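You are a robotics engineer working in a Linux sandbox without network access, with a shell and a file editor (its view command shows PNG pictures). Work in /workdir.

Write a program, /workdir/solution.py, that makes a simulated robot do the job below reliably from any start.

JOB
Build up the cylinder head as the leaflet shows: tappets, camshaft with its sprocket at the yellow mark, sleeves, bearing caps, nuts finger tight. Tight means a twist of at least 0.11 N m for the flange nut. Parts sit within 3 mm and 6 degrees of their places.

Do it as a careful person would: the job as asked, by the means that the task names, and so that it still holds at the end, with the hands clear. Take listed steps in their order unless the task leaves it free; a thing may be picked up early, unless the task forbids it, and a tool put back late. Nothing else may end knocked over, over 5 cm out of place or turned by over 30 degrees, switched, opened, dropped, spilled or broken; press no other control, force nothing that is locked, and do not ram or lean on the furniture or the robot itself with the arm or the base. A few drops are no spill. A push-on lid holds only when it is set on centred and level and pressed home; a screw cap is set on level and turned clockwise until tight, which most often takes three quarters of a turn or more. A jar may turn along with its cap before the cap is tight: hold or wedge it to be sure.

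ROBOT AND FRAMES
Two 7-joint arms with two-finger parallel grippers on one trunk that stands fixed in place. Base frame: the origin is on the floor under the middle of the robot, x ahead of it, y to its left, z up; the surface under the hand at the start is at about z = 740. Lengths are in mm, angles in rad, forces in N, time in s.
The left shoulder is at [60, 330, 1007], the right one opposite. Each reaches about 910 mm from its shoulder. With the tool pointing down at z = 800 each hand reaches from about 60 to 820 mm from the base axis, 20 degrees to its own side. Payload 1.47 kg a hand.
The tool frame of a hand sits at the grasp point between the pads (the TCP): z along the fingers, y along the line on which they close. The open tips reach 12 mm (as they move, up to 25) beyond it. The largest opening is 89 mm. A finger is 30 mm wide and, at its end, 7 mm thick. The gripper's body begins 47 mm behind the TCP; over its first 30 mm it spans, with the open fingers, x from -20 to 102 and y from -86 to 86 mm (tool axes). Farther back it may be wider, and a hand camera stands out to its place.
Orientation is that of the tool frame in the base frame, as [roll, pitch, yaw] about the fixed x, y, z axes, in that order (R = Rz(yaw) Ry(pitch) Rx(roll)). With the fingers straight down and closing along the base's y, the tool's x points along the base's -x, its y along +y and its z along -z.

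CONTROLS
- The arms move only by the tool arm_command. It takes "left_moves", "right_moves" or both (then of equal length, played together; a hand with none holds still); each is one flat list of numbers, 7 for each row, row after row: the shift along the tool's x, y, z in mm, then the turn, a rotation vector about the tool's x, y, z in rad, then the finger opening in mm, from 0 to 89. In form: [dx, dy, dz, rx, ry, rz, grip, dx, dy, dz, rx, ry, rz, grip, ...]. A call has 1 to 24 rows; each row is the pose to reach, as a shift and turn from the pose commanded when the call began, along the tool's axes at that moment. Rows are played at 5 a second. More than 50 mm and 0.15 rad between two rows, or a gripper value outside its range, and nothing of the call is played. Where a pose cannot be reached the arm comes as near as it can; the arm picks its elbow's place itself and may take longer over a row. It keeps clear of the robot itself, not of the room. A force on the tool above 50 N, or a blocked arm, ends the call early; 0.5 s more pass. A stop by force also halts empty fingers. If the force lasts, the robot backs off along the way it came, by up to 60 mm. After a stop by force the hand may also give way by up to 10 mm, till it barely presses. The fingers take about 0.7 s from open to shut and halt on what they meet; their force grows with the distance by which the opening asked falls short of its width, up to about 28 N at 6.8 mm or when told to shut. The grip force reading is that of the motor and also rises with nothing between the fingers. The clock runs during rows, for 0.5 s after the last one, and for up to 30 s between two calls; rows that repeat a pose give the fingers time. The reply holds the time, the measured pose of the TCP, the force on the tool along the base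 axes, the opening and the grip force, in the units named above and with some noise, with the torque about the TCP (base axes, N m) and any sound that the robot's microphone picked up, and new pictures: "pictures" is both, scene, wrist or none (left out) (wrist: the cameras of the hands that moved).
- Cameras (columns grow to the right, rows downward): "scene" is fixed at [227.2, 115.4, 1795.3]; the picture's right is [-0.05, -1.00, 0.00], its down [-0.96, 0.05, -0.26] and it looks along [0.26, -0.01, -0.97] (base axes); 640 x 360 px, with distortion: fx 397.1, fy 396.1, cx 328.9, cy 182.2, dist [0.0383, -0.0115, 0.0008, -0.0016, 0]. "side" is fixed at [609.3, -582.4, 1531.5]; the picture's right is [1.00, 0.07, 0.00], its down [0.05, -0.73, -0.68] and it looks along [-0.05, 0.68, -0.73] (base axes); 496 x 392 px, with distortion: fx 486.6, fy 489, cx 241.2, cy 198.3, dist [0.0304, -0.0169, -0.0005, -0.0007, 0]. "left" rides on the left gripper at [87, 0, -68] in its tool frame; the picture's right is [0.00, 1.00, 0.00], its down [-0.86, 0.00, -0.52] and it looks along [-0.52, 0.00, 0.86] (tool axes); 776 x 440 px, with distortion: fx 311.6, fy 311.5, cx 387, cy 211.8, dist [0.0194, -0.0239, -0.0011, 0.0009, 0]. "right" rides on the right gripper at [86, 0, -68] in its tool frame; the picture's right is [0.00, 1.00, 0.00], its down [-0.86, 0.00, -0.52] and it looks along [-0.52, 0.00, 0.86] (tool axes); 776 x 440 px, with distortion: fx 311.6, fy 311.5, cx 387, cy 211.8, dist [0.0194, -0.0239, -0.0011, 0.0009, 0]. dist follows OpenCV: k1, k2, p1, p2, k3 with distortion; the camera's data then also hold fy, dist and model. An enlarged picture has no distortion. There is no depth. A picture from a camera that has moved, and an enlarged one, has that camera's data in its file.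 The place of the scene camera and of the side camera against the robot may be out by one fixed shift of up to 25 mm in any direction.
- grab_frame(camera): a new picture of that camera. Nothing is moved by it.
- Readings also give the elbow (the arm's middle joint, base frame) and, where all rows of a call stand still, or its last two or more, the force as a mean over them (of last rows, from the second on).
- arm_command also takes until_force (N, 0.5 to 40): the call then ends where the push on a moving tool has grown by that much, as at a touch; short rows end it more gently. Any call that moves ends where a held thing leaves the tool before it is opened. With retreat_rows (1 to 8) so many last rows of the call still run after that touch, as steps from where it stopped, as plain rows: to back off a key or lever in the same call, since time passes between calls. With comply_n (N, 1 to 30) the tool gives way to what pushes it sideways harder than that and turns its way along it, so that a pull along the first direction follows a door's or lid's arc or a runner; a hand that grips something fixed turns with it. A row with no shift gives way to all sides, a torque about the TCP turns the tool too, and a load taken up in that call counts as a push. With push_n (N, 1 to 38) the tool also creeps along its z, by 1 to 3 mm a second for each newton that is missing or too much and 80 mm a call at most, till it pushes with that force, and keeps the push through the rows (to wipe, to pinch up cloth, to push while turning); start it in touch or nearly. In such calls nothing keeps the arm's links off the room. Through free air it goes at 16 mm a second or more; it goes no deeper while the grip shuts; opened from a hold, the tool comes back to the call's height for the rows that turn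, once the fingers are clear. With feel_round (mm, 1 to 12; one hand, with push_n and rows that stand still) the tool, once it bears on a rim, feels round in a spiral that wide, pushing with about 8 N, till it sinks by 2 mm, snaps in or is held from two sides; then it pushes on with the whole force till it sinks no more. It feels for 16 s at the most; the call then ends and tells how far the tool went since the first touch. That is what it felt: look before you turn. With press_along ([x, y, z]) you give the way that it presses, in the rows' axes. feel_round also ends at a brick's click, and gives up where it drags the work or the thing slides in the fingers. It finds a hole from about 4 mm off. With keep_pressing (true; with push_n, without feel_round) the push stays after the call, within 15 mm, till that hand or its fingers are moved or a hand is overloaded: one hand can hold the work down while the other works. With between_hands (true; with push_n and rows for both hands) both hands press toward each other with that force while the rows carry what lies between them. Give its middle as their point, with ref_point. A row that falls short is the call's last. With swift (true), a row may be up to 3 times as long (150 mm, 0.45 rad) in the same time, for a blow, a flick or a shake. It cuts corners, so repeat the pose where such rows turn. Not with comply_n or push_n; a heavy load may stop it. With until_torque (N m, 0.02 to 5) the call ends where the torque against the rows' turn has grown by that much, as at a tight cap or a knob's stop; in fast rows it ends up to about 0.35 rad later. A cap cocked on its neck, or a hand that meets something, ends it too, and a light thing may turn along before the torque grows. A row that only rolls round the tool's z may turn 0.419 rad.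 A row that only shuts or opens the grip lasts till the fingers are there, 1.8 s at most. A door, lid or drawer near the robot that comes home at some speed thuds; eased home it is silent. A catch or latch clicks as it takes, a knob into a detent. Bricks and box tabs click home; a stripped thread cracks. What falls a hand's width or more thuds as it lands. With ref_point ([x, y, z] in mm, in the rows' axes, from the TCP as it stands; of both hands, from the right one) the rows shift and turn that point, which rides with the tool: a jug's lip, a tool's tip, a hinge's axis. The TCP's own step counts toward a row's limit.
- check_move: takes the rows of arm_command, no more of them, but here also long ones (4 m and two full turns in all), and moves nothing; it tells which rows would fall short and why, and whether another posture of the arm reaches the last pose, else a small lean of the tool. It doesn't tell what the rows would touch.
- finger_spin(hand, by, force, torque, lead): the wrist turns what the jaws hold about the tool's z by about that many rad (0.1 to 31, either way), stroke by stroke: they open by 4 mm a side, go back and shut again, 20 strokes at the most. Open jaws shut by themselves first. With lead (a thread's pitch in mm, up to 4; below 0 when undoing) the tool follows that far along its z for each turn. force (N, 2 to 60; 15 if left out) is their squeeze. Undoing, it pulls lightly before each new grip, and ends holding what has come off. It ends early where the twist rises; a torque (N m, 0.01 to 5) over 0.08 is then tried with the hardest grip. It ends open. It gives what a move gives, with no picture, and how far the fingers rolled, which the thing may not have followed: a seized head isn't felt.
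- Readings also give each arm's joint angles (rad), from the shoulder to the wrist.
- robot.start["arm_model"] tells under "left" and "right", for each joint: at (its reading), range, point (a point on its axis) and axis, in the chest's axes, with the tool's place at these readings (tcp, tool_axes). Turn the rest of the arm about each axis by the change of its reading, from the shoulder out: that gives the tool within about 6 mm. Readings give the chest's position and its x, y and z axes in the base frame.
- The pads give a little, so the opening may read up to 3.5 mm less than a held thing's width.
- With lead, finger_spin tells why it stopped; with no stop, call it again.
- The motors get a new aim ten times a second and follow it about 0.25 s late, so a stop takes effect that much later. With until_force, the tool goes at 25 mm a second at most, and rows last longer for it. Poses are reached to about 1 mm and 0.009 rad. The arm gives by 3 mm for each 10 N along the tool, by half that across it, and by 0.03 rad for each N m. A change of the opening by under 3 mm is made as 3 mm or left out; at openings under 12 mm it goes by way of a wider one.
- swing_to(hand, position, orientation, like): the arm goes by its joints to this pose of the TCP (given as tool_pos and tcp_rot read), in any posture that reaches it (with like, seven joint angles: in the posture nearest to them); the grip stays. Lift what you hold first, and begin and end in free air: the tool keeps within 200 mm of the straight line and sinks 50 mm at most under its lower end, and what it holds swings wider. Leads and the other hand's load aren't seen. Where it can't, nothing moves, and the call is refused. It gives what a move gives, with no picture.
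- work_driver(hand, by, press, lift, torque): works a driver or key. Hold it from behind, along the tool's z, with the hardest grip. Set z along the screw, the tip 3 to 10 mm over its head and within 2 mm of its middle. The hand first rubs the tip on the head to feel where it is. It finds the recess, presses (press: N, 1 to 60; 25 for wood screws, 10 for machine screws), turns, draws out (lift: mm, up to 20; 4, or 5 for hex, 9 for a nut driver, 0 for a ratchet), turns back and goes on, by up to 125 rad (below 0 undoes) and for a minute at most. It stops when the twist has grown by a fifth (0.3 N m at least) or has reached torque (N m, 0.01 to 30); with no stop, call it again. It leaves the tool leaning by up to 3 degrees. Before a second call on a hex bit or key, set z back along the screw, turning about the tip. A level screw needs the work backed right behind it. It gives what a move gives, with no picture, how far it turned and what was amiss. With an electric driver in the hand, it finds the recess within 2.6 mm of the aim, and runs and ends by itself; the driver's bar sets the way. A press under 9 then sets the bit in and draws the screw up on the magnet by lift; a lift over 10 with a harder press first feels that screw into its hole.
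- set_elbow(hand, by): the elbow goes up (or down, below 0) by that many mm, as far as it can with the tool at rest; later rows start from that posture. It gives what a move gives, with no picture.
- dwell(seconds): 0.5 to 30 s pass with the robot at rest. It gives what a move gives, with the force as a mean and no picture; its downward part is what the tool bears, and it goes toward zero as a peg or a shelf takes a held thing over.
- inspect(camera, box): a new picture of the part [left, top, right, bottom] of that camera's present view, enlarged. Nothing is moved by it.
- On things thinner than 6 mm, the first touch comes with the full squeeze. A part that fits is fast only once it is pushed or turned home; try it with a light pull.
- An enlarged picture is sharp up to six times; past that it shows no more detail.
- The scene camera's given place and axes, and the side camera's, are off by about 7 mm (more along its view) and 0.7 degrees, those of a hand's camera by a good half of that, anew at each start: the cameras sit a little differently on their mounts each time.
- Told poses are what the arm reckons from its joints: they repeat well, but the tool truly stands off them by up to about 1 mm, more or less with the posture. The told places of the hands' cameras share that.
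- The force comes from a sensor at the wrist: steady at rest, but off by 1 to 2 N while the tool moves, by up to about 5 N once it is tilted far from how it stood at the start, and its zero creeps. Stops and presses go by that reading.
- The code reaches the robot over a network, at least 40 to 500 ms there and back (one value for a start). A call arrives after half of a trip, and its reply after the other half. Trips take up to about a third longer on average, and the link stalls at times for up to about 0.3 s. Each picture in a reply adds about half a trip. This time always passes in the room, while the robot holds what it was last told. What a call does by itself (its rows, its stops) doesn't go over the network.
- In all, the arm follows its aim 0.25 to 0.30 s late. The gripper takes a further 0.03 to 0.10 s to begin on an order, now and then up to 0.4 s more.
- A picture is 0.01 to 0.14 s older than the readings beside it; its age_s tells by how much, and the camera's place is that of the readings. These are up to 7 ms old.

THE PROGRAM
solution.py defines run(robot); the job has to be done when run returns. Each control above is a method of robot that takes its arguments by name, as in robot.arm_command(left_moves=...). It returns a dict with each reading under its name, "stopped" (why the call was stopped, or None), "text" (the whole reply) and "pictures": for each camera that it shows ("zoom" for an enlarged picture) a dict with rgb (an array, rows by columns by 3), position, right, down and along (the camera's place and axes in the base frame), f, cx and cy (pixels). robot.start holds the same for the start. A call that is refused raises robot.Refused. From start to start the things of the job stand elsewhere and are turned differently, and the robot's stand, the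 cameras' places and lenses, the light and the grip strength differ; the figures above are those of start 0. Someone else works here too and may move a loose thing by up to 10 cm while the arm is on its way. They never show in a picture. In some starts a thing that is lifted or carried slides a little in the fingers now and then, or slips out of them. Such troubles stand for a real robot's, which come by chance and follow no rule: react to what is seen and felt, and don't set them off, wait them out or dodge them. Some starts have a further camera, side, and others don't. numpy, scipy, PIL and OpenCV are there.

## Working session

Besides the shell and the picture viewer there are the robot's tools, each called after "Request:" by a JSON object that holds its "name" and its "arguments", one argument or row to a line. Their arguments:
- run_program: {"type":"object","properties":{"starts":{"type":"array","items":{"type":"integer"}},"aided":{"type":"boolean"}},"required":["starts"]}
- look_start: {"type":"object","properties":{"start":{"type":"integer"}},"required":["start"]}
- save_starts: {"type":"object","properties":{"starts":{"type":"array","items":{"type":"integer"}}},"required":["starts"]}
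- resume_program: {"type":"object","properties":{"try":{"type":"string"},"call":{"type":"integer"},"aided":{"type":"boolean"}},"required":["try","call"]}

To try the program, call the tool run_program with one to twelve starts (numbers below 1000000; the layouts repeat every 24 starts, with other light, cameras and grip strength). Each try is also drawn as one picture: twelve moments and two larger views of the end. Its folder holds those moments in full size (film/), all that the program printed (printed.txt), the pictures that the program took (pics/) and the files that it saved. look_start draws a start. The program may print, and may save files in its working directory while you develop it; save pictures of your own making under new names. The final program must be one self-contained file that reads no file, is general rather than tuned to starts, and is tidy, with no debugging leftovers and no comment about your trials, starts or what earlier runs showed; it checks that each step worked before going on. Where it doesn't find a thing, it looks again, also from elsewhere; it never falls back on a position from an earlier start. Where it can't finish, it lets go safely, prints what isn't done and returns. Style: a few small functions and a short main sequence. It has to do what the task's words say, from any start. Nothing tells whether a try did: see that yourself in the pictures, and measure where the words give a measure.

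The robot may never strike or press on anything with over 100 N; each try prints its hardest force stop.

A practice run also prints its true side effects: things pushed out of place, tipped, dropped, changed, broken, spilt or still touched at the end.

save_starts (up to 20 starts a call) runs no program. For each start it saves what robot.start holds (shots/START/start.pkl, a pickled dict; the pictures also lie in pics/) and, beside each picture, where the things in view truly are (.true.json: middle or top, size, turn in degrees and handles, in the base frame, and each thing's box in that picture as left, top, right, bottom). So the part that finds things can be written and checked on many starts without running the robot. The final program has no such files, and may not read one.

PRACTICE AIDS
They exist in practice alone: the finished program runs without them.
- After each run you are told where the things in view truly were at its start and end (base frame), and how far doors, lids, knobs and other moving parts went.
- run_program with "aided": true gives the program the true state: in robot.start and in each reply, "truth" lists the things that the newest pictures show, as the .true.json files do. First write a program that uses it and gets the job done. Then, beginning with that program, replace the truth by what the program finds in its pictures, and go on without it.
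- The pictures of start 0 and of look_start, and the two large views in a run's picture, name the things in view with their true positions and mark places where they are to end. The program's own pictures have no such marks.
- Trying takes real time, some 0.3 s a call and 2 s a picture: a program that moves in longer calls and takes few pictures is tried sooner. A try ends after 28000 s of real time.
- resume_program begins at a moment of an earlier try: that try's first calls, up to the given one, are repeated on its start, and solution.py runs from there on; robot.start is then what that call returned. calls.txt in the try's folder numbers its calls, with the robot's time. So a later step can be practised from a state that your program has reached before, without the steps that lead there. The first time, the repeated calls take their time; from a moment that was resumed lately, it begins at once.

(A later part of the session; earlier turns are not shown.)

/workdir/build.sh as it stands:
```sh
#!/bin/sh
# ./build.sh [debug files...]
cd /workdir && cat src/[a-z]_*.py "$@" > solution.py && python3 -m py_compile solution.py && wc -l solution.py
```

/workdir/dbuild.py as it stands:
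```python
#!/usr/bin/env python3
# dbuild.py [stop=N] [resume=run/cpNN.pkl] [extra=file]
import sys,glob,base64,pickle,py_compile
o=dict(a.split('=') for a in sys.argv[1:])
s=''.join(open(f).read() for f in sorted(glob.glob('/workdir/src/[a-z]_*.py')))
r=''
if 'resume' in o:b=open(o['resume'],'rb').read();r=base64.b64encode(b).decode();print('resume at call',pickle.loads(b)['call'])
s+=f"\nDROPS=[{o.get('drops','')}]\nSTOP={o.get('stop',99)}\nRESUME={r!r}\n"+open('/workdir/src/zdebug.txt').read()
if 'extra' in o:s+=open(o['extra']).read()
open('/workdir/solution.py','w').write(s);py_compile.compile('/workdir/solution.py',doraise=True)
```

Request:
{"name": "run_program", "arguments": {
  "starts": [86,91,92,93,94,95,105,109,110,111,112,113],
  "aided": false
}}

```text
start 86: the program ran to its end; ended at 1864 s after 826 calls; force stops 0; side effects: none; picture: runs/051_start86/film.png
truly, at the start (base frame, mm): small tappet middle [370.0, 150.0, 754.0], turned -105.0 degrees; large tappet middle [333.0, -70.0, 754.0], turned 161.0 degrees; large tappet middle [300.0, -164.0, 754.0], turned 53.0 degrees; small tappet middle [365.0, 23.0, 754.0], turned 164.0 degrees; small tappet middle [296.0, 4.0, 754.0], turned -32.0 degrees; large tappet middle [334.0, -233.0, 754.0], turned -106.0 degrees; camshaft middle [420.0, -81.0, 774.0], turned -96.0 degrees; dowel sleeve middle [420.0, 165.0, 748.0], turned -45.0 degrees; bearing cap middle [666.0, 170.0, 750.0], turned -31.0 degrees; dowel sleeve middle [511.0, 187.0, 748.0], turned 20.0 degrees; bearing cap middle [481.0, 143.0, 750.0], turned -82.0 degrees; flange nut middle [495.0, -298.0, 746.0], turned 40.0 degrees; flange nut middle [629.0, -275.0, 746.0], turned 61.0 degrees; flange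 nut middle [453.0, -315.0, 746.0], turned 135.0 degrees; flange nut middle [487.0, -363.0, 746.0], turned 55.0 degrees; camshaft rest middle [421.0, -65.0, 757.0], turned -96.0 degrees
truly, at the end (base frame, mm): small tappet middle [542.0, -168.0, 815.0], turned -84.0 degrees; large tappet middle [553.0, -69.0, 815.0], turned 127.0 degrees; large tappet middle [559.0, -7.0, 815.0], turned 20.0 degrees; small tappet middle [549.0, -107.0, 815.0], turned -161.0 degrees; small tappet middle [563.0, 30.0, 815.0], turned -9.0 degrees; large tappet middle [538.0, -206.0, 815.0], turned -173.0 degrees; camshaft middle [549.0, -103.0, 850.0], turned -96.0 degrees; dowel sleeve middle [530.0, -36.0, 853.0], turned -106.0 degrees; bearing cap middle [546.0, -138.0, 860.0], turned -96.0 degrees; dowel sleeve middle [520.0, -135.0, 853.0], turned -6.0 degrees; bearing cap middle [556.0, -39.0, 860.0], turned -96.0 degrees; flange nut middle [582.0, -41.0, 877.0], turned 136.0 degrees; flange nut middle [571.0, -141.0, 877.0], turned 22.0 degrees; flange nut middle [520.0, -135.0, 877.0], turned -165.0 degrees; flange nut middle [530.0, -36.0, 877.0], turned 85.0 degrees; plug boot middle [309.0, -475.0, 749.0], turned -6.0 degrees

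start 91: the program ran to its end; ended at 1949 s after 862 calls; force stops 0; side effects: none; picture: runs/051_start91/film.png
truly, at the start (base frame, mm): small tappet middle [503.0, 54.0, 754.0], turned -9.0 degrees; large tappet middle [414.0, -147.0, 754.0], turned 107.0 degrees; large tappet middle [412.0, -231.0, 754.0], turned -102.0 degrees; small tappet middle [415.0, -4.0, 754.0], turned 120.0 degrees; small tappet middle [430.0, -58.0, 754.0], turned -106.0 degrees; large tappet middle [411.0, -384.0, 754.0], turned -37.0 degrees; camshaft middle [517.0, -136.0, 774.0], turned -95.0 degrees; dowel sleeve middle [439.0, 154.0, 748.0], turned -108.0 degrees; bearing cap middle [680.0, 149.0, 750.0], turned -43.0 degrees; dowel sleeve middle [557.0, 37.0, 748.0], turned -108.0 degrees; bearing cap middle [626.0, 86.0, 750.0], turned -104.0 degrees; flange nut middle [493.0, -338.0, 746.0], turned -120.0 degrees; flange nut middle [676.0, -331.0, 746.0], turned -114.0 degrees; flange nut middle [580.0, -363.0, 746.0], turned -172.0 degrees; flange nut middle [635.0, -347.0, 746.0], turned 141.0 degrees; plug boot middle [385.0, -514.0, 749.0], turned 175.0 degrees
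truly, at the end (base frame, mm): small tappet middle [655.0, -144.0, 815.0], turned 3.0 degrees; large tappet middle [658.0, -106.0, 815.0], turned 112.0 degrees; large tappet middle [663.0, -45.0, 815.0], turned -35.0 degrees; small tappet middle [667.0, -7.0, 815.0], turned -131.0 degrees; small tappet middle [650.0, -207.0, 815.0], turned -69.0 degrees; large tappet middle [647.0, -244.0, 815.0], turned 37.0 degrees; camshaft middle [655.0, -141.0, 850.0], turned -95.0 degrees; dowel sleeve middle [627.0, -174.0, 853.0], turned -130.0 degrees; bearing cap middle [652.0, -175.0, 860.0], turned -95.0 degrees; dowel sleeve middle [635.0, -73.0, 853.0], turned -151.0 degrees; bearing cap middle [661.0, -75.0, 860.0], turned -94.0 degrees; flange nut middle [635.0, -74.0, 877.0], turned -44.0 degrees; flange nut middle [687.0, -78.0, 877.0], turned 76.0 degrees; flange nut middle [678.0, -178.0, 877.0], turned -106.0 degrees; flange nut middle [627.0, -173.0, 877.0], turned -113.0 degrees; plug boot middle [385.0, -514.0, 749.0], turned 175.0 degrees

start 92: the program ran to its end; ended at 1995 s after 953 calls; force stops 0; side effects: none; picture: runs/051_start92/film.png
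truly, at the start (base frame, mm): small tappet middle [287.0, 202.0, 754.0], turned -132.0 degrees; large tappet middle [251.0, -107.0, 754.0], turned -65.0 degrees; large tappet middle [273.0, -170.0, 754.0], turned -92.0 degrees; small tappet middle [253.0, 86.0, 754.0], turned -118.0 degrees; small tappet middle [286.0, 27.0, 754.0], turned 133.0 degrees; large tappet middle [289.0, -288.0, 754.0], turned -126.0 degrees; camshaft middle [353.0, -78.0, 774.0], turned -90.0 degrees; dowel sleeve middle [448.0, 248.0, 748.0], turned -2.0 degrees; bearing cap middle [427.0, 170.0, 750.0], turned 119.0 degrees; dowel sleeve middle [243.0, 144.0, 748.0], turned 42.0 degrees; bearing cap middle [540.0, 182.0, 750.0], turned -74.0 degrees; flange nut middle [287.0, -226.0, 746.0], turned 162.0 degrees; flange nut middle [596.0, -140.0, 746.0], turned -21.0 degrees; flange nut middle [389.0, -344.0, 746.0], turned -170.0 degrees; flange nut middle [590.0, -219.0, 746.0], turned 79.0 degrees; camshaft rest middle [352.0, -62.0, 757.0], turned -90.0 degrees
truly, at the end (base frame, mm): small tappet middle [483.0, 51.0, 815.0], turned -125.0 degrees; large tappet middle [484.0, 13.0, 815.0], turned -82.0 degrees; large tappet middle [484.0, -49.0, 815.0], turned -114.0 degrees; small tappet middle [485.0, -149.0, 815.0], turned -98.0 degrees; small tappet middle [484.0, -87.0, 815.0], turned 163.0 degrees; large tappet middle [485.0, -187.0, 815.0], turned -123.0 degrees; camshaft middle [484.0, -84.0, 850.0], turned -89.0 degrees; dowel sleeve middle [459.0, -118.0, 853.0], turned -33.0 degrees; bearing cap middle [485.0, -118.0, 860.0], turned -90.0 degrees; dowel sleeve middle [458.0, -18.0, 853.0], turned -27.0 degrees; bearing cap middle [484.0, -18.0, 860.0], turned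 -90.0 degrees; flange nut middle [510.0, -18.0, 877.0], turned -161.0 degrees; flange nut middle [458.0, -18.0, 877.0], turned -28.0 degrees; flange nut middle [459.0, -118.0, 877.0], turned -127.0 degrees; flange nut middle [511.0, -118.0, 877.0], turned 179.0 degrees; plug boot middle [289.0, -480.0, 749.0], turned 0.0 degrees

start 93: the program ran to its end; ended at 2669 s after 1155 calls; force stops 0; side effects: none; picture: runs/051_start93/film.png
truly, at the start (base frame, mm): small tappet middle [505.0, 239.0, 754.0], turned -87.0 degrees; large tappet middle [508.0, -40.0, 754.0], turned 35.0 degrees; large tappet middle [601.0, -241.0, 754.0], turned -77.0 degrees; small tappet middle [501.0, 183.0, 754.0], turned -12.0 degrees; small tappet middle [503.0, 29.0, 754.0], turned 14.0 degrees; large tappet middle [498.0, -125.0, 754.0], turned 129.0 degrees; camshaft middle [615.0, 12.0, 774.0], turned -92.0 degrees; dowel sleeve middle [645.0, 221.0, 748.0], turned 25.0 degrees; bearing cap middle [820.0, 294.0, 750.0], turned -15.0 degrees; dowel sleeve middle [550.0, 209.0, 748.0], turned 32.0 degrees; bearing cap middle [732.0, 236.0, 750.0], turned -74.0 degrees; flange nut middle [702.0, -216.0, 746.0], turned 88.0 degrees; flange nut middle [764.0, -241.0, 746.0], turned 122.0 degrees; flange nut middle [549.0, -255.0, 746.0], turned 177.0 degrees; flange nut middle [768.0, -279.0, 746.0], turned -163.0 degrees; camshaft rest middle [614.0, 28.0, 757.0], turned -92.0 degrees
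truly, at the end (base frame, mm): small tappet middle [739.0, 135.0, 815.0], turned -67.0 degrees; large tappet middle [743.0, 35.0, 815.0], turned -2.0 degrees; large tappet middle [749.0, -103.0, 815.0], turned 40.0 degrees; small tappet middle [748.0, -64.0, 815.0], turned -54.0 degrees; small tappet middle [745.0, -3.0, 815.0], turned 77.0 degrees; large tappet middle [741.0, 97.0, 815.0], turned 173.0 degrees; camshaft middle [745.0, 1.0, 850.0], turned -88.0 degrees; dowel sleeve middle [716.0, 65.0, 853.0], turned -57.0 degrees; bearing cap middle [746.0, -33.0, 860.0], turned -88.0 degrees; dowel sleeve middle [720.0, -35.0, 853.0], turned -39.0 degrees; bearing cap middle [742.0, 67.0, 860.0], turned -87.0 degrees; flange nut middle [716.0, 65.0, 877.0], turned 85.0 degrees; flange nut middle [772.0, -33.0, 877.0], turned -156.0 degrees; flange nut middle [768.0, 67.0, 877.0], turned -145.0 degrees; flange nut middle [720.0, -35.0, 877.0], turned -77.0 degrees; plug boot middle [524.0, -403.0, 749.0], turned -178.0 degrees

start 94: the program ran to its end; ended at 1974 s after 921 calls; force stops 0; side effects: none; picture: runs/051_start94/film.png
truly, at the start (base frame, mm): small tappet middle [573.0, 95.0, 754.0], turned 43.0 degrees; large tappet middle [566.0, -20.0, 754.0], turned -76.0 degrees; large tappet middle [555.0, -126.0, 754.0], turned 23.0 degrees; small tappet middle [563.0, 41.0, 754.0], turned -100.0 degrees; small tappet middle [508.0, -28.0, 754.0], turned 65.0 degrees; large tappet middle [550.0, -257.0, 754.0], turned 60.0 degrees; camshaft middle [631.0, -20.0, 774.0], turned -94.0 degrees; dowel sleeve middle [559.0, 234.0, 748.0], turned 157.0 degrees; bearing cap middle [848.0, 234.0, 750.0], turned -53.0 degrees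; dowel sleeve middle [619.0, 229.0, 748.0], turned 155.0 degrees; bearing cap middle [731.0, 211.0, 750.0], turned -83.0 degrees; flange nut middle [794.0, -236.0, 746.0], turned -84.0 degrees; flange nut middle [692.0, -255.0, 746.0], turned 54.0 degrees; flange nut middle [784.0, -335.0, 746.0], turned 78.0 degrees; flange nut middle [684.0, -300.0, 746.0], turned -107.0 degrees; plug boot middle [502.0, -412.0, 749.0], turned 176.0 degrees
truly, at the end (base frame, mm): small tappet middle [761.0, -100.0, 815.0], turned 124.0 degrees; large tappet middle [772.0, 62.0, 815.0], turned -175.0 degrees; large tappet middle [768.0, 0.0, 815.0], turned 159.0 degrees; small tappet middle [765.0, -38.0, 815.0], turned 119.0 degrees; small tappet middle [775.0, 100.0, 815.0], turned -17.0 degrees; large tappet middle [758.0, -137.0, 815.0], turned 180.0 degrees; camshaft middle [765.0, -34.0, 850.0], turned -94.0 degrees; dowel sleeve middle [737.0, -67.0, 853.0], turned 105.0 degrees; bearing cap middle [763.0, -68.0, 860.0], turned -94.0 degrees; dowel sleeve middle [744.0, 33.0, 853.0], turned 58.0 degrees; bearing cap middle [770.0, 31.0, 860.0], turned -94.0 degrees; flange nut middle [796.0, 29.0, 877.0], turned 146.0 degrees; flange nut middle [744.0, 33.0, 877.0], turned 17.0 degrees; flange nut middle [737.0, -67.0, 877.0], turned 178.0 degrees; flange nut middle [789.0, -71.0, 877.0], turned 14.0 degrees; plug boot middle [502.0, -412.0, 749.0], turned 176.0 degrees

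start 95: the program ran to its end; ended at 1806 s after 840 calls; force stops 0; side effects: none; picture: runs/051_start95/film.png
truly, at the start (base frame, mm): small tappet middle [475.0, 87.0, 754.0], turned 33.0 degrees; large tappet middle [435.0, -139.0, 754.0], turned -94.0 degrees; large tappet middle [430.0, -192.0, 754.0], turned -94.0 degrees; small tappet middle [442.0, 163.0, 754.0], turned 2.0 degrees; small tappet middle [458.0, 7.0, 754.0], turned 82.0 degrees; large tappet middle [446.0, -348.0, 754.0], turned -85.0 degrees; camshaft middle [532.0, -109.0, 774.0], turned -90.0 degrees; dowel sleeve middle [575.0, 75.0, 748.0], turned -87.0 degrees; bearing cap middle [631.0, 170.0, 750.0], turned -82.0 degrees; dowel sleeve middle [532.0, 89.0, 748.0], turned -71.0 degrees; bearing cap middle [610.0, 123.0, 750.0], turned -82.0 degrees; flange nut middle [577.0, -293.0, 746.0], turned -178.0 degrees; flange nut middle [656.0, -310.0, 746.0], turned 54.0 degrees; flange nut middle [531.0, -342.0, 746.0], turned 37.0 degrees; flange nut middle [602.0, -399.0, 746.0], turned 126.0 degrees; camshaft rest middle [531.0, -93.0, 757.0], turned -90.0 degrees
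truly, at the end (base frame, mm): small tappet middle [672.0, -173.0, 815.0], turned 72.0 degrees; large tappet middle [671.0, -73.0, 815.0], turned -55.0 degrees; large tappet middle [671.0, -11.0, 815.0], turned -125.0 degrees; small tappet middle [671.0, 27.0, 815.0], turned 84.0 degrees; small tappet middle [671.0, -111.0, 815.0], turned 135.0 degrees; large tappet middle [672.0, -211.0, 815.0], turned -13.0 degrees; camshaft middle [671.0, -108.0, 850.0], turned -90.0 degrees; dowel sleeve middle [645.0, -42.0, 853.0], turned -99.0 degrees; bearing cap middle [672.0, -141.0, 860.0], turned -90.0 degrees; dowel sleeve middle [646.0, -142.0, 853.0], turned -105.0 degrees; bearing cap middle [671.0, -41.0, 860.0], turned -90.0 degrees; flange nut middle [697.0, -42.0, 877.0], turned 133.0 degrees; flange nut middle [646.0, -142.0, 877.0], turned 11.0 degrees; flange nut middle [645.0, -42.0, 877.0], turned 82.0 degrees; flange nut middle [698.0, -142.0, 877.0], turned -106.0 degrees; plug boot middle [436.0, -503.0, 749.0], turned -180.0 degrees

start 105: the program ran to its end; ended at 2062 s after 821 calls; force stops 0; side effects: none; picture: runs/051_start105/film.png
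truly, at the start (base frame, mm): small tappet middle [507.0, 179.0, 754.0], turned -51.0 degrees; large tappet middle [506.0, 33.0, 754.0], turned -91.0 degrees; large tappet middle [480.0, -27.0, 754.0], turned -30.0 degrees; small tappet middle [450.0, 139.0, 754.0], turned 90.0 degrees; small tappet middle [453.0, 63.0, 754.0], turned 5.0 degrees; large tappet middle [532.0, -86.0, 754.0], turned -81.0 degrees; camshaft middle [600.0, -29.0, 774.0], turned -85.0 degrees; dowel sleeve middle [517.0, 361.0, 748.0], turned 124.0 degrees; bearing cap middle [586.0, 334.0, 750.0], turned 155.0 degrees; dowel sleeve middle [540.0, 226.0, 748.0], turned -111.0 degrees; bearing cap middle [703.0, 314.0, 750.0], turned 14.0 degrees; flange nut middle [672.0, -135.0, 746.0], turned 86.0 degrees; flange nut middle [817.0, -105.0, 746.0], turned 44.0 degrees; flange nut middle [688.0, -218.0, 746.0], turned 8.0 degrees; flange nut middle [803.0, -217.0, 746.0], turned -61.0 degrees; plug boot middle [513.0, -354.0, 749.0], turned -174.0 degrees
truly, at the end (base frame, mm): small tappet middle [706.0, 61.0, 815.0], turned -24.0 degrees; large tappet middle [695.0, 160.0, 815.0], turned -147.0 degrees; large tappet middle [717.0, -38.0, 815.0], turned 71.0 degrees; small tappet middle [691.0, 198.0, 815.0], turned 44.0 degrees; small tappet middle [712.0, 0.0, 815.0], turned 117.0 degrees; large tappet middle [702.0, 99.0, 815.0], turned -134.0 degrees; camshaft middle [705.0, 64.0, 850.0], turned -84.0 degrees; dowel sleeve middle [684.0, 28.0, 853.0], turned -167.0 degrees; bearing cap middle [709.0, 31.0, 860.0], turned -83.0 degrees; dowel sleeve middle [673.0, 127.0, 854.0], turned -102.0 degrees; bearing cap middle [699.0, 130.0, 860.0], turned -84.0 degrees; flange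 nut middle [724.0, 133.0, 877.0], turned -15.0 degrees; flange nut middle [683.0, 27.0, 877.0], turned 27.0 degrees; flange nut middle [735.0, 33.0, 877.0], turned 137.0 degrees; flange nut middle [672.0, 127.0, 877.0], turned 27.0 degrees; plug boot middle [513.0, -354.0, 749.0], turned -174.0 degrees

start 109: the program ran to its end; ended at 1862 s after 815 calls; force stops 0; side effects: none; picture: runs/051_start109/film.png
truly, at the start (base frame, mm): small tappet middle [599.0, 181.0, 754.0], turned 154.0 degrees; large tappet middle [486.0, -45.0, 754.0], turned -171.0 degrees; large tappet middle [615.0, -233.0, 754.0], turned -1.0 degrees; small tappet middle [485.0, 169.0, 754.0], turned -99.0 degrees; small tappet middle [543.0, 34.0, 754.0], turned -70.0 degrees; large tappet middle [498.0, -180.0, 754.0], turned -95.0 degrees; camshaft middle [612.0, -8.0, 774.0], turned -93.0 degrees; dowel sleeve middle [635.0, 288.0, 748.0], turned 72.0 degrees; bearing cap middle [729.0, 273.0, 750.0], turned -102.0 degrees; dowel sleeve middle [575.0, 247.0, 748.0], turned 174.0 degrees; bearing cap middle [768.0, 220.0, 750.0], turned -103.0 degrees; flange nut middle [667.0, -224.0, 746.0], turned 170.0 degrees; flange nut middle [739.0, -211.0, 746.0], turned -30.0 degrees; flange nut middle [539.0, -255.0, 746.0], turned 30.0 degrees; flange nut middle [742.0, -263.0, 746.0], turned -6.0 degrees; camshaft rest middle [612.0, 8.0, 757.0], turned -93.0 degrees
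truly, at the end (base frame, mm): small tappet middle [739.0, -78.0, 815.0], turned -154.0 degrees; large tappet middle [745.0, 22.0, 815.0], turned 149.0 degrees; large tappet middle [737.0, -116.0, 815.0], turned -25.0 degrees; small tappet middle [751.0, 121.0, 815.0], turned 136.0 degrees; small tappet middle [743.0, -17.0, 815.0], turned 179.0 degrees; large tappet middle [749.0, 84.0, 815.0], turned -60.0 degrees; camshaft middle [743.0, -14.0, 850.0], turned -93.0 degrees; dowel sleeve middle [721.0, 54.0, 853.0], turned 129.0 degrees; bearing cap middle [741.0, -47.0, 860.0], turned -94.0 degrees; dowel sleeve middle [715.0, -45.0, 853.0], turned 130.0 degrees; bearing cap middle [747.0, 53.0, 860.0], turned -93.0 degrees; flange nut middle [767.0, -49.0, 877.0], turned 138.0 degrees; flange nut middle [773.0, 51.0, 877.0], turned 29.0 degrees; flange nut middle [721.0, 54.0, 877.0], turned 88.0 degrees; flange nut middle [715.0, -46.0, 877.0], turned 77.0 degrees; plug boot middle [482.0, -392.0, 749.0], turned 177.0 degrees

start 110: the program ran to its end; ended at 2100 s after 887 calls; force stops 0; side effects: none; picture: runs/051_start110/film.png
truly, at the start (base frame, mm): small tappet middle [370.0, 150.0, 754.0], turned -105.0 degrees; large tappet middle [333.0, -70.0, 754.0], turned 161.0 degrees; large tappet middle [300.0, -164.0, 754.0], turned 53.0 degrees; small tappet middle [365.0, 23.0, 754.0], turned 164.0 degrees; small tappet middle [296.0, 4.0, 754.0], turned -32.0 degrees; large tappet middle [334.0, -233.0, 754.0], turned -106.0 degrees; camshaft middle [420.0, -81.0, 774.0], turned -96.0 degrees; dowel sleeve middle [420.0, 165.0, 748.0], turned -45.0 degrees; bearing cap middle [666.0, 170.0, 750.0], turned -31.0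 degrees; dowel sleeve middle [511.0, 187.0, 748.0], turned 20.0 degrees; bearing cap middle [481.0, 143.0, 750.0], turned -82.0 degrees; flange nut middle [495.0, -298.0, 746.0], turned 40.0 degrees; flange nut middle [629.0, -275.0, 746.0], turned 61.0 degrees; flange nut middle [453.0, -315.0, 746.0], turned 135.0 degrees; flange nut middle [487.0, -363.0, 746.0], turned 55.0 degrees; camshaft rest middle [421.0, -65.0, 757.0], turned -96.0 degrees
truly, at the end (base frame, mm): small tappet middle [542.0, -169.0, 815.0], turned -82.0 degrees; large tappet middle [553.0, -69.0, 815.0], turned 129.0 degrees; large tappet middle [559.0, -8.0, 815.0], turned 19.0 degrees; small tappet middle [549.0, -107.0, 815.0], turned -161.0 degrees; small tappet middle [563.0, 30.0, 815.0], turned -7.0 degrees; large tappet middle [538.0, -206.0, 815.0], turned -176.0 degrees; camshaft middle [549.0, -103.0, 850.0], turned -96.0 degrees; dowel sleeve middle [530.0, -36.0, 853.0], turned -99.0 degrees; bearing cap middle [556.0, -39.0, 860.0], turned -96.0 degrees; dowel sleeve middle [520.0, -135.0, 853.0], turned -7.0 degrees; bearing cap middle [545.0, -138.0, 860.0], turned -97.0 degrees; flange nut middle [582.0, -41.0, 877.0], turned 152.0 degrees; flange nut middle [571.0, -141.0, 877.0], turned 21.0 degrees; flange nut middle [520.0, -135.0, 877.0], turned -165.0 degrees; flange nut middle [530.0, -36.0, 877.0], turned 86.0 degrees; plug boot middle [309.0, -475.0, 749.0], turned -6.0 degrees

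start 111: the program ran to its end; ended at 1952 s after 857 calls; force stops 1, the hardest at 50 N; side effects: none; picture: runs/051_start111/film.png
truly, at the start (base frame, mm): small tappet middle [497.0, 257.0, 754.0], turned -164.0 degrees; large tappet middle [492.0, 40.0, 754.0], turned -84.0 degrees; large tappet middle [542.0, -148.0, 754.0], turned -108.0 degrees; small tappet middle [492.0, 203.0, 754.0], turned 166.0 degrees; small tappet middle [495.0, -36.0, 754.0], turned -91.0 degrees; large tappet middle [504.0, -88.0, 754.0], turned -67.0 degrees; camshaft middle [591.0, 65.0, 774.0], turned -94.0 degrees; dowel sleeve middle [539.0, 249.0, 748.0], turned -3.0 degrees; bearing cap middle [648.0, 337.0, 750.0], turned -86.0 degrees; dowel sleeve middle [586.0, 284.0, 748.0], turned -129.0 degrees; bearing cap middle [736.0, 317.0, 750.0], turned 38.0 degrees; flange nut middle [608.0, -149.0, 746.0], turned -109.0 degrees; flange nut middle [664.0, -112.0, 746.0], turned -142.0 degrees; flange nut middle [710.0, -238.0, 746.0], turned -66.0 degrees; flange nut middle [820.0, -105.0, 746.0], turned -93.0 degrees; camshaft rest middle [591.0, 81.0, 757.0], turned -94.0 degrees
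truly, at the end (base frame, mm): small tappet middle [717.0, 201.0, 815.0], turned -137.0 degrees; large tappet middle [736.0, -36.0, 815.0], turned -155.0 degrees; large tappet middle [725.0, 102.0, 815.0], turned 178.0 degrees; small tappet middle [733.0, 1.0, 815.0], turned 126.0 degrees; small tappet middle [728.0, 63.0, 815.0], turned -38.0 degrees; large tappet middle [720.0, 163.0, 815.0], turned -145.0 degrees; camshaft middle [728.0, 66.0, 850.0], turned -86.0 degrees; dowel sleeve middle [705.0, 31.0, 853.0], turned -62.0 degrees; bearing cap middle [723.0, 132.0, 860.0], turned -86.0 degrees; dowel sleeve middle [697.0, 130.0, 853.0], turned -113.0 degrees; bearing cap middle [730.0, 33.0, 860.0], turned -86.0 degrees; flange nut middle [748.0, 134.0, 877.0], turned -77.0 degrees; flange nut middle [756.0, 35.0, 877.0], turned 152.0 degrees; flange nut middle [704.0, 31.0, 877.0], turned 75.0 degrees; flange nut middle [697.0, 130.0, 877.0], turned -95.0 degrees; plug boot middle [522.0, -345.0, 749.0], turned -176.0 degrees

start 112: the program ran to its end; ended at 2443 s after 978 calls; force stops 0; side effects: none; picture: runs/051_start112/film.png
truly, at the start (base frame, mm): small tappet middle [501.0, 152.0, 754.0], turned 16.0 degrees; large tappet middle [482.0, -151.0, 754.0], turned 47.0 degrees; large tappet middle [449.0, -90.0, 754.0], turned -2.0 degrees; small tappet middle [499.0, 68.0, 754.0], turned -67.0 degrees; small tappet middle [432.0, -28.0, 754.0], turned 106.0 degrees; large tappet middle [474.0, -287.0, 754.0], turned -114.0 degrees; camshaft middle [555.0, -79.0, 774.0], turned -94.0 degrees; dowel sleeve middle [564.0, 176.0, 748.0], turned -109.0 degrees; bearing cap middle [624.0, 247.0, 750.0], turned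 50.0 degrees; dowel sleeve middle [626.0, 190.0, 748.0], turned -81.0 degrees; bearing cap middle [714.0, 164.0, 750.0], turned -54.0 degrees; flange nut middle [645.0, -281.0, 746.0], turned -70.0 degrees; flange nut middle [694.0, -283.0, 746.0], turned 122.0 degrees; flange nut middle [603.0, -267.0, 746.0], turned -151.0 degrees; flange nut middle [566.0, -400.0, 746.0], turned -91.0 degrees; camshaft rest middle [555.0, -63.0, 757.0], turned -94.0 degrees
truly, at the end (base frame, mm): small tappet middle [689.0, -154.0, 815.0], turned 167.0 degrees; large tappet middle [700.0, 8.0, 815.0], turned 88.0 degrees; large tappet middle [696.0, -54.0, 815.0], turned -39.0 degrees; small tappet middle [693.0, -92.0, 815.0], turned 22.0 degrees; small tappet middle [703.0, 46.0, 815.0], turned 8.0 degrees; large tappet middle [687.0, -191.0, 815.0], turned -57.0 degrees; camshaft middle [694.0, -88.0, 850.0], turned -94.0 degrees; dowel sleeve middle [673.0, -21.0, 853.0], turned -109.0 degrees; bearing cap middle [691.0, -122.0, 860.0], turned -94.0 degrees; dowel sleeve middle [666.0, -121.0, 853.0], turned -165.0 degrees; bearing cap middle [699.0, -23.0, 860.0], turned -94.0 degrees; flange nut middle [672.0, -21.0, 877.0], turned -43.0 degrees; flange nut middle [724.0, -25.0, 877.0], turned -161.0 degrees; flange nut middle [717.0, -125.0, 877.0], turned 136.0 degrees; flange nut middle [665.0, -121.0, 877.0], turned 7.0 degrees; plug boot middle [429.0, -465.0, 749.0], turned 176.0 degrees

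start 113: the program ran to its end; ended at 1830 s after 814 calls; force stops 0; side effects: none; picture: runs/051_start113/film.png
truly, at the start (base frame, mm): small tappet middle [345.0, 59.0, 754.0], turned -29.0 degrees; large tappet middle [349.0, -143.0, 754.0], turned -14.0 degrees; large tappet middle [340.0, -215.0, 754.0], turned -67.0 degrees; small tappet middle [326.0, -18.0, 754.0], turned -78.0 degrees; small tappet middle [347.0, -88.0, 754.0], turned -95.0 degrees; large tappet middle [501.0, -355.0, 754.0], turned -57.0 degrees; camshaft middle [432.0, -74.0, 774.0], turned -82.0 degrees; dowel sleeve middle [490.0, 197.0, 748.0], turned 136.0 degrees; bearing cap middle [654.0, 136.0, 750.0], turned 106.0 degrees; dowel sleeve middle [516.0, 162.0, 748.0], turned 165.0 degrees; bearing cap middle [556.0, 129.0, 750.0], turned 9.0 degrees; flange nut middle [565.0, -305.0, 746.0], turned 142.0 degrees; flange nut middle [699.0, -180.0, 746.0], turned -157.0 degrees; flange nut middle [610.0, -415.0, 746.0], turned -88.0 degrees; flange nut middle [703.0, -295.0, 746.0], turned -104.0 degrees; camshaft rest middle [429.0, -58.0, 757.0], turned -82.0 degrees
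truly, at the end (base frame, mm): small tappet middle [593.0, -117.0, 815.0], turned 13.0 degrees; large tappet middle [588.0, -16.0, 815.0], turned -41.0 degrees; large tappet middle [591.0, -79.0, 815.0], turned -124.0 degrees; small tappet middle [597.0, -179.0, 815.0], turned -36.0 degrees; small tappet middle [586.0, 21.0, 815.0], turned -112.0 degrees; large tappet middle [599.0, -216.0, 815.0], turned 18.0 degrees; camshaft middle [593.0, -114.0, 850.0], turned -87.0 degrees; dowel sleeve middle [569.0, -149.0, 853.0], turned 123.0 degrees; bearing cap middle [595.0, -147.0, 860.0], turned -88.0 degrees; dowel sleeve middle [564.0, -49.0, 853.0], turned 159.0 degrees; bearing cap middle [589.0, -47.0, 860.0], turned -87.0 degrees; flange nut middle [615.0, -46.0, 877.0], turned -98.0 degrees; flange nut middle [569.0, -149.0, 877.0], turned -105.0 degrees; flange nut middle [563.0, -49.0, 877.0], turned -156.0 degrees; flange nut middle [621.0, -146.0, 877.0], turned 14.0 degrees; plug boot middle [378.0, -520.0, 749.0], turned -177.0 degrees
```

```bash
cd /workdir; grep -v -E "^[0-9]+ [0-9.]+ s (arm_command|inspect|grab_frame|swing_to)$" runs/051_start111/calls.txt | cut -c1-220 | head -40
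```

```text
(no output)
```

View /workdir/runs/051_start111/film.png

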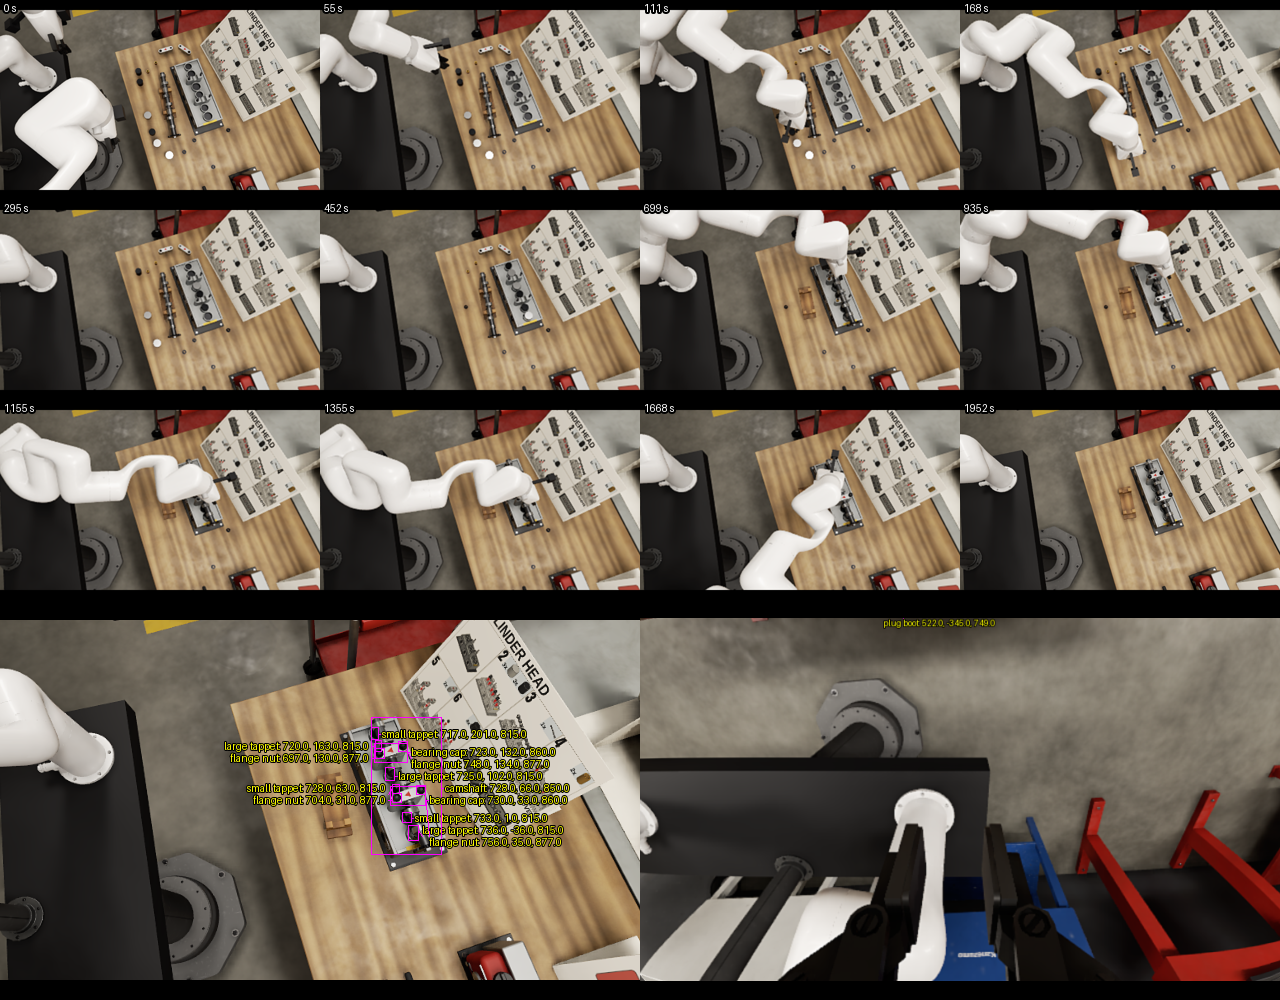

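```bash
cd /workdir; ./dbuild.py; df -h . | tail -1
```

```text
/dev/vda        252G   12G   70G  15% /
```

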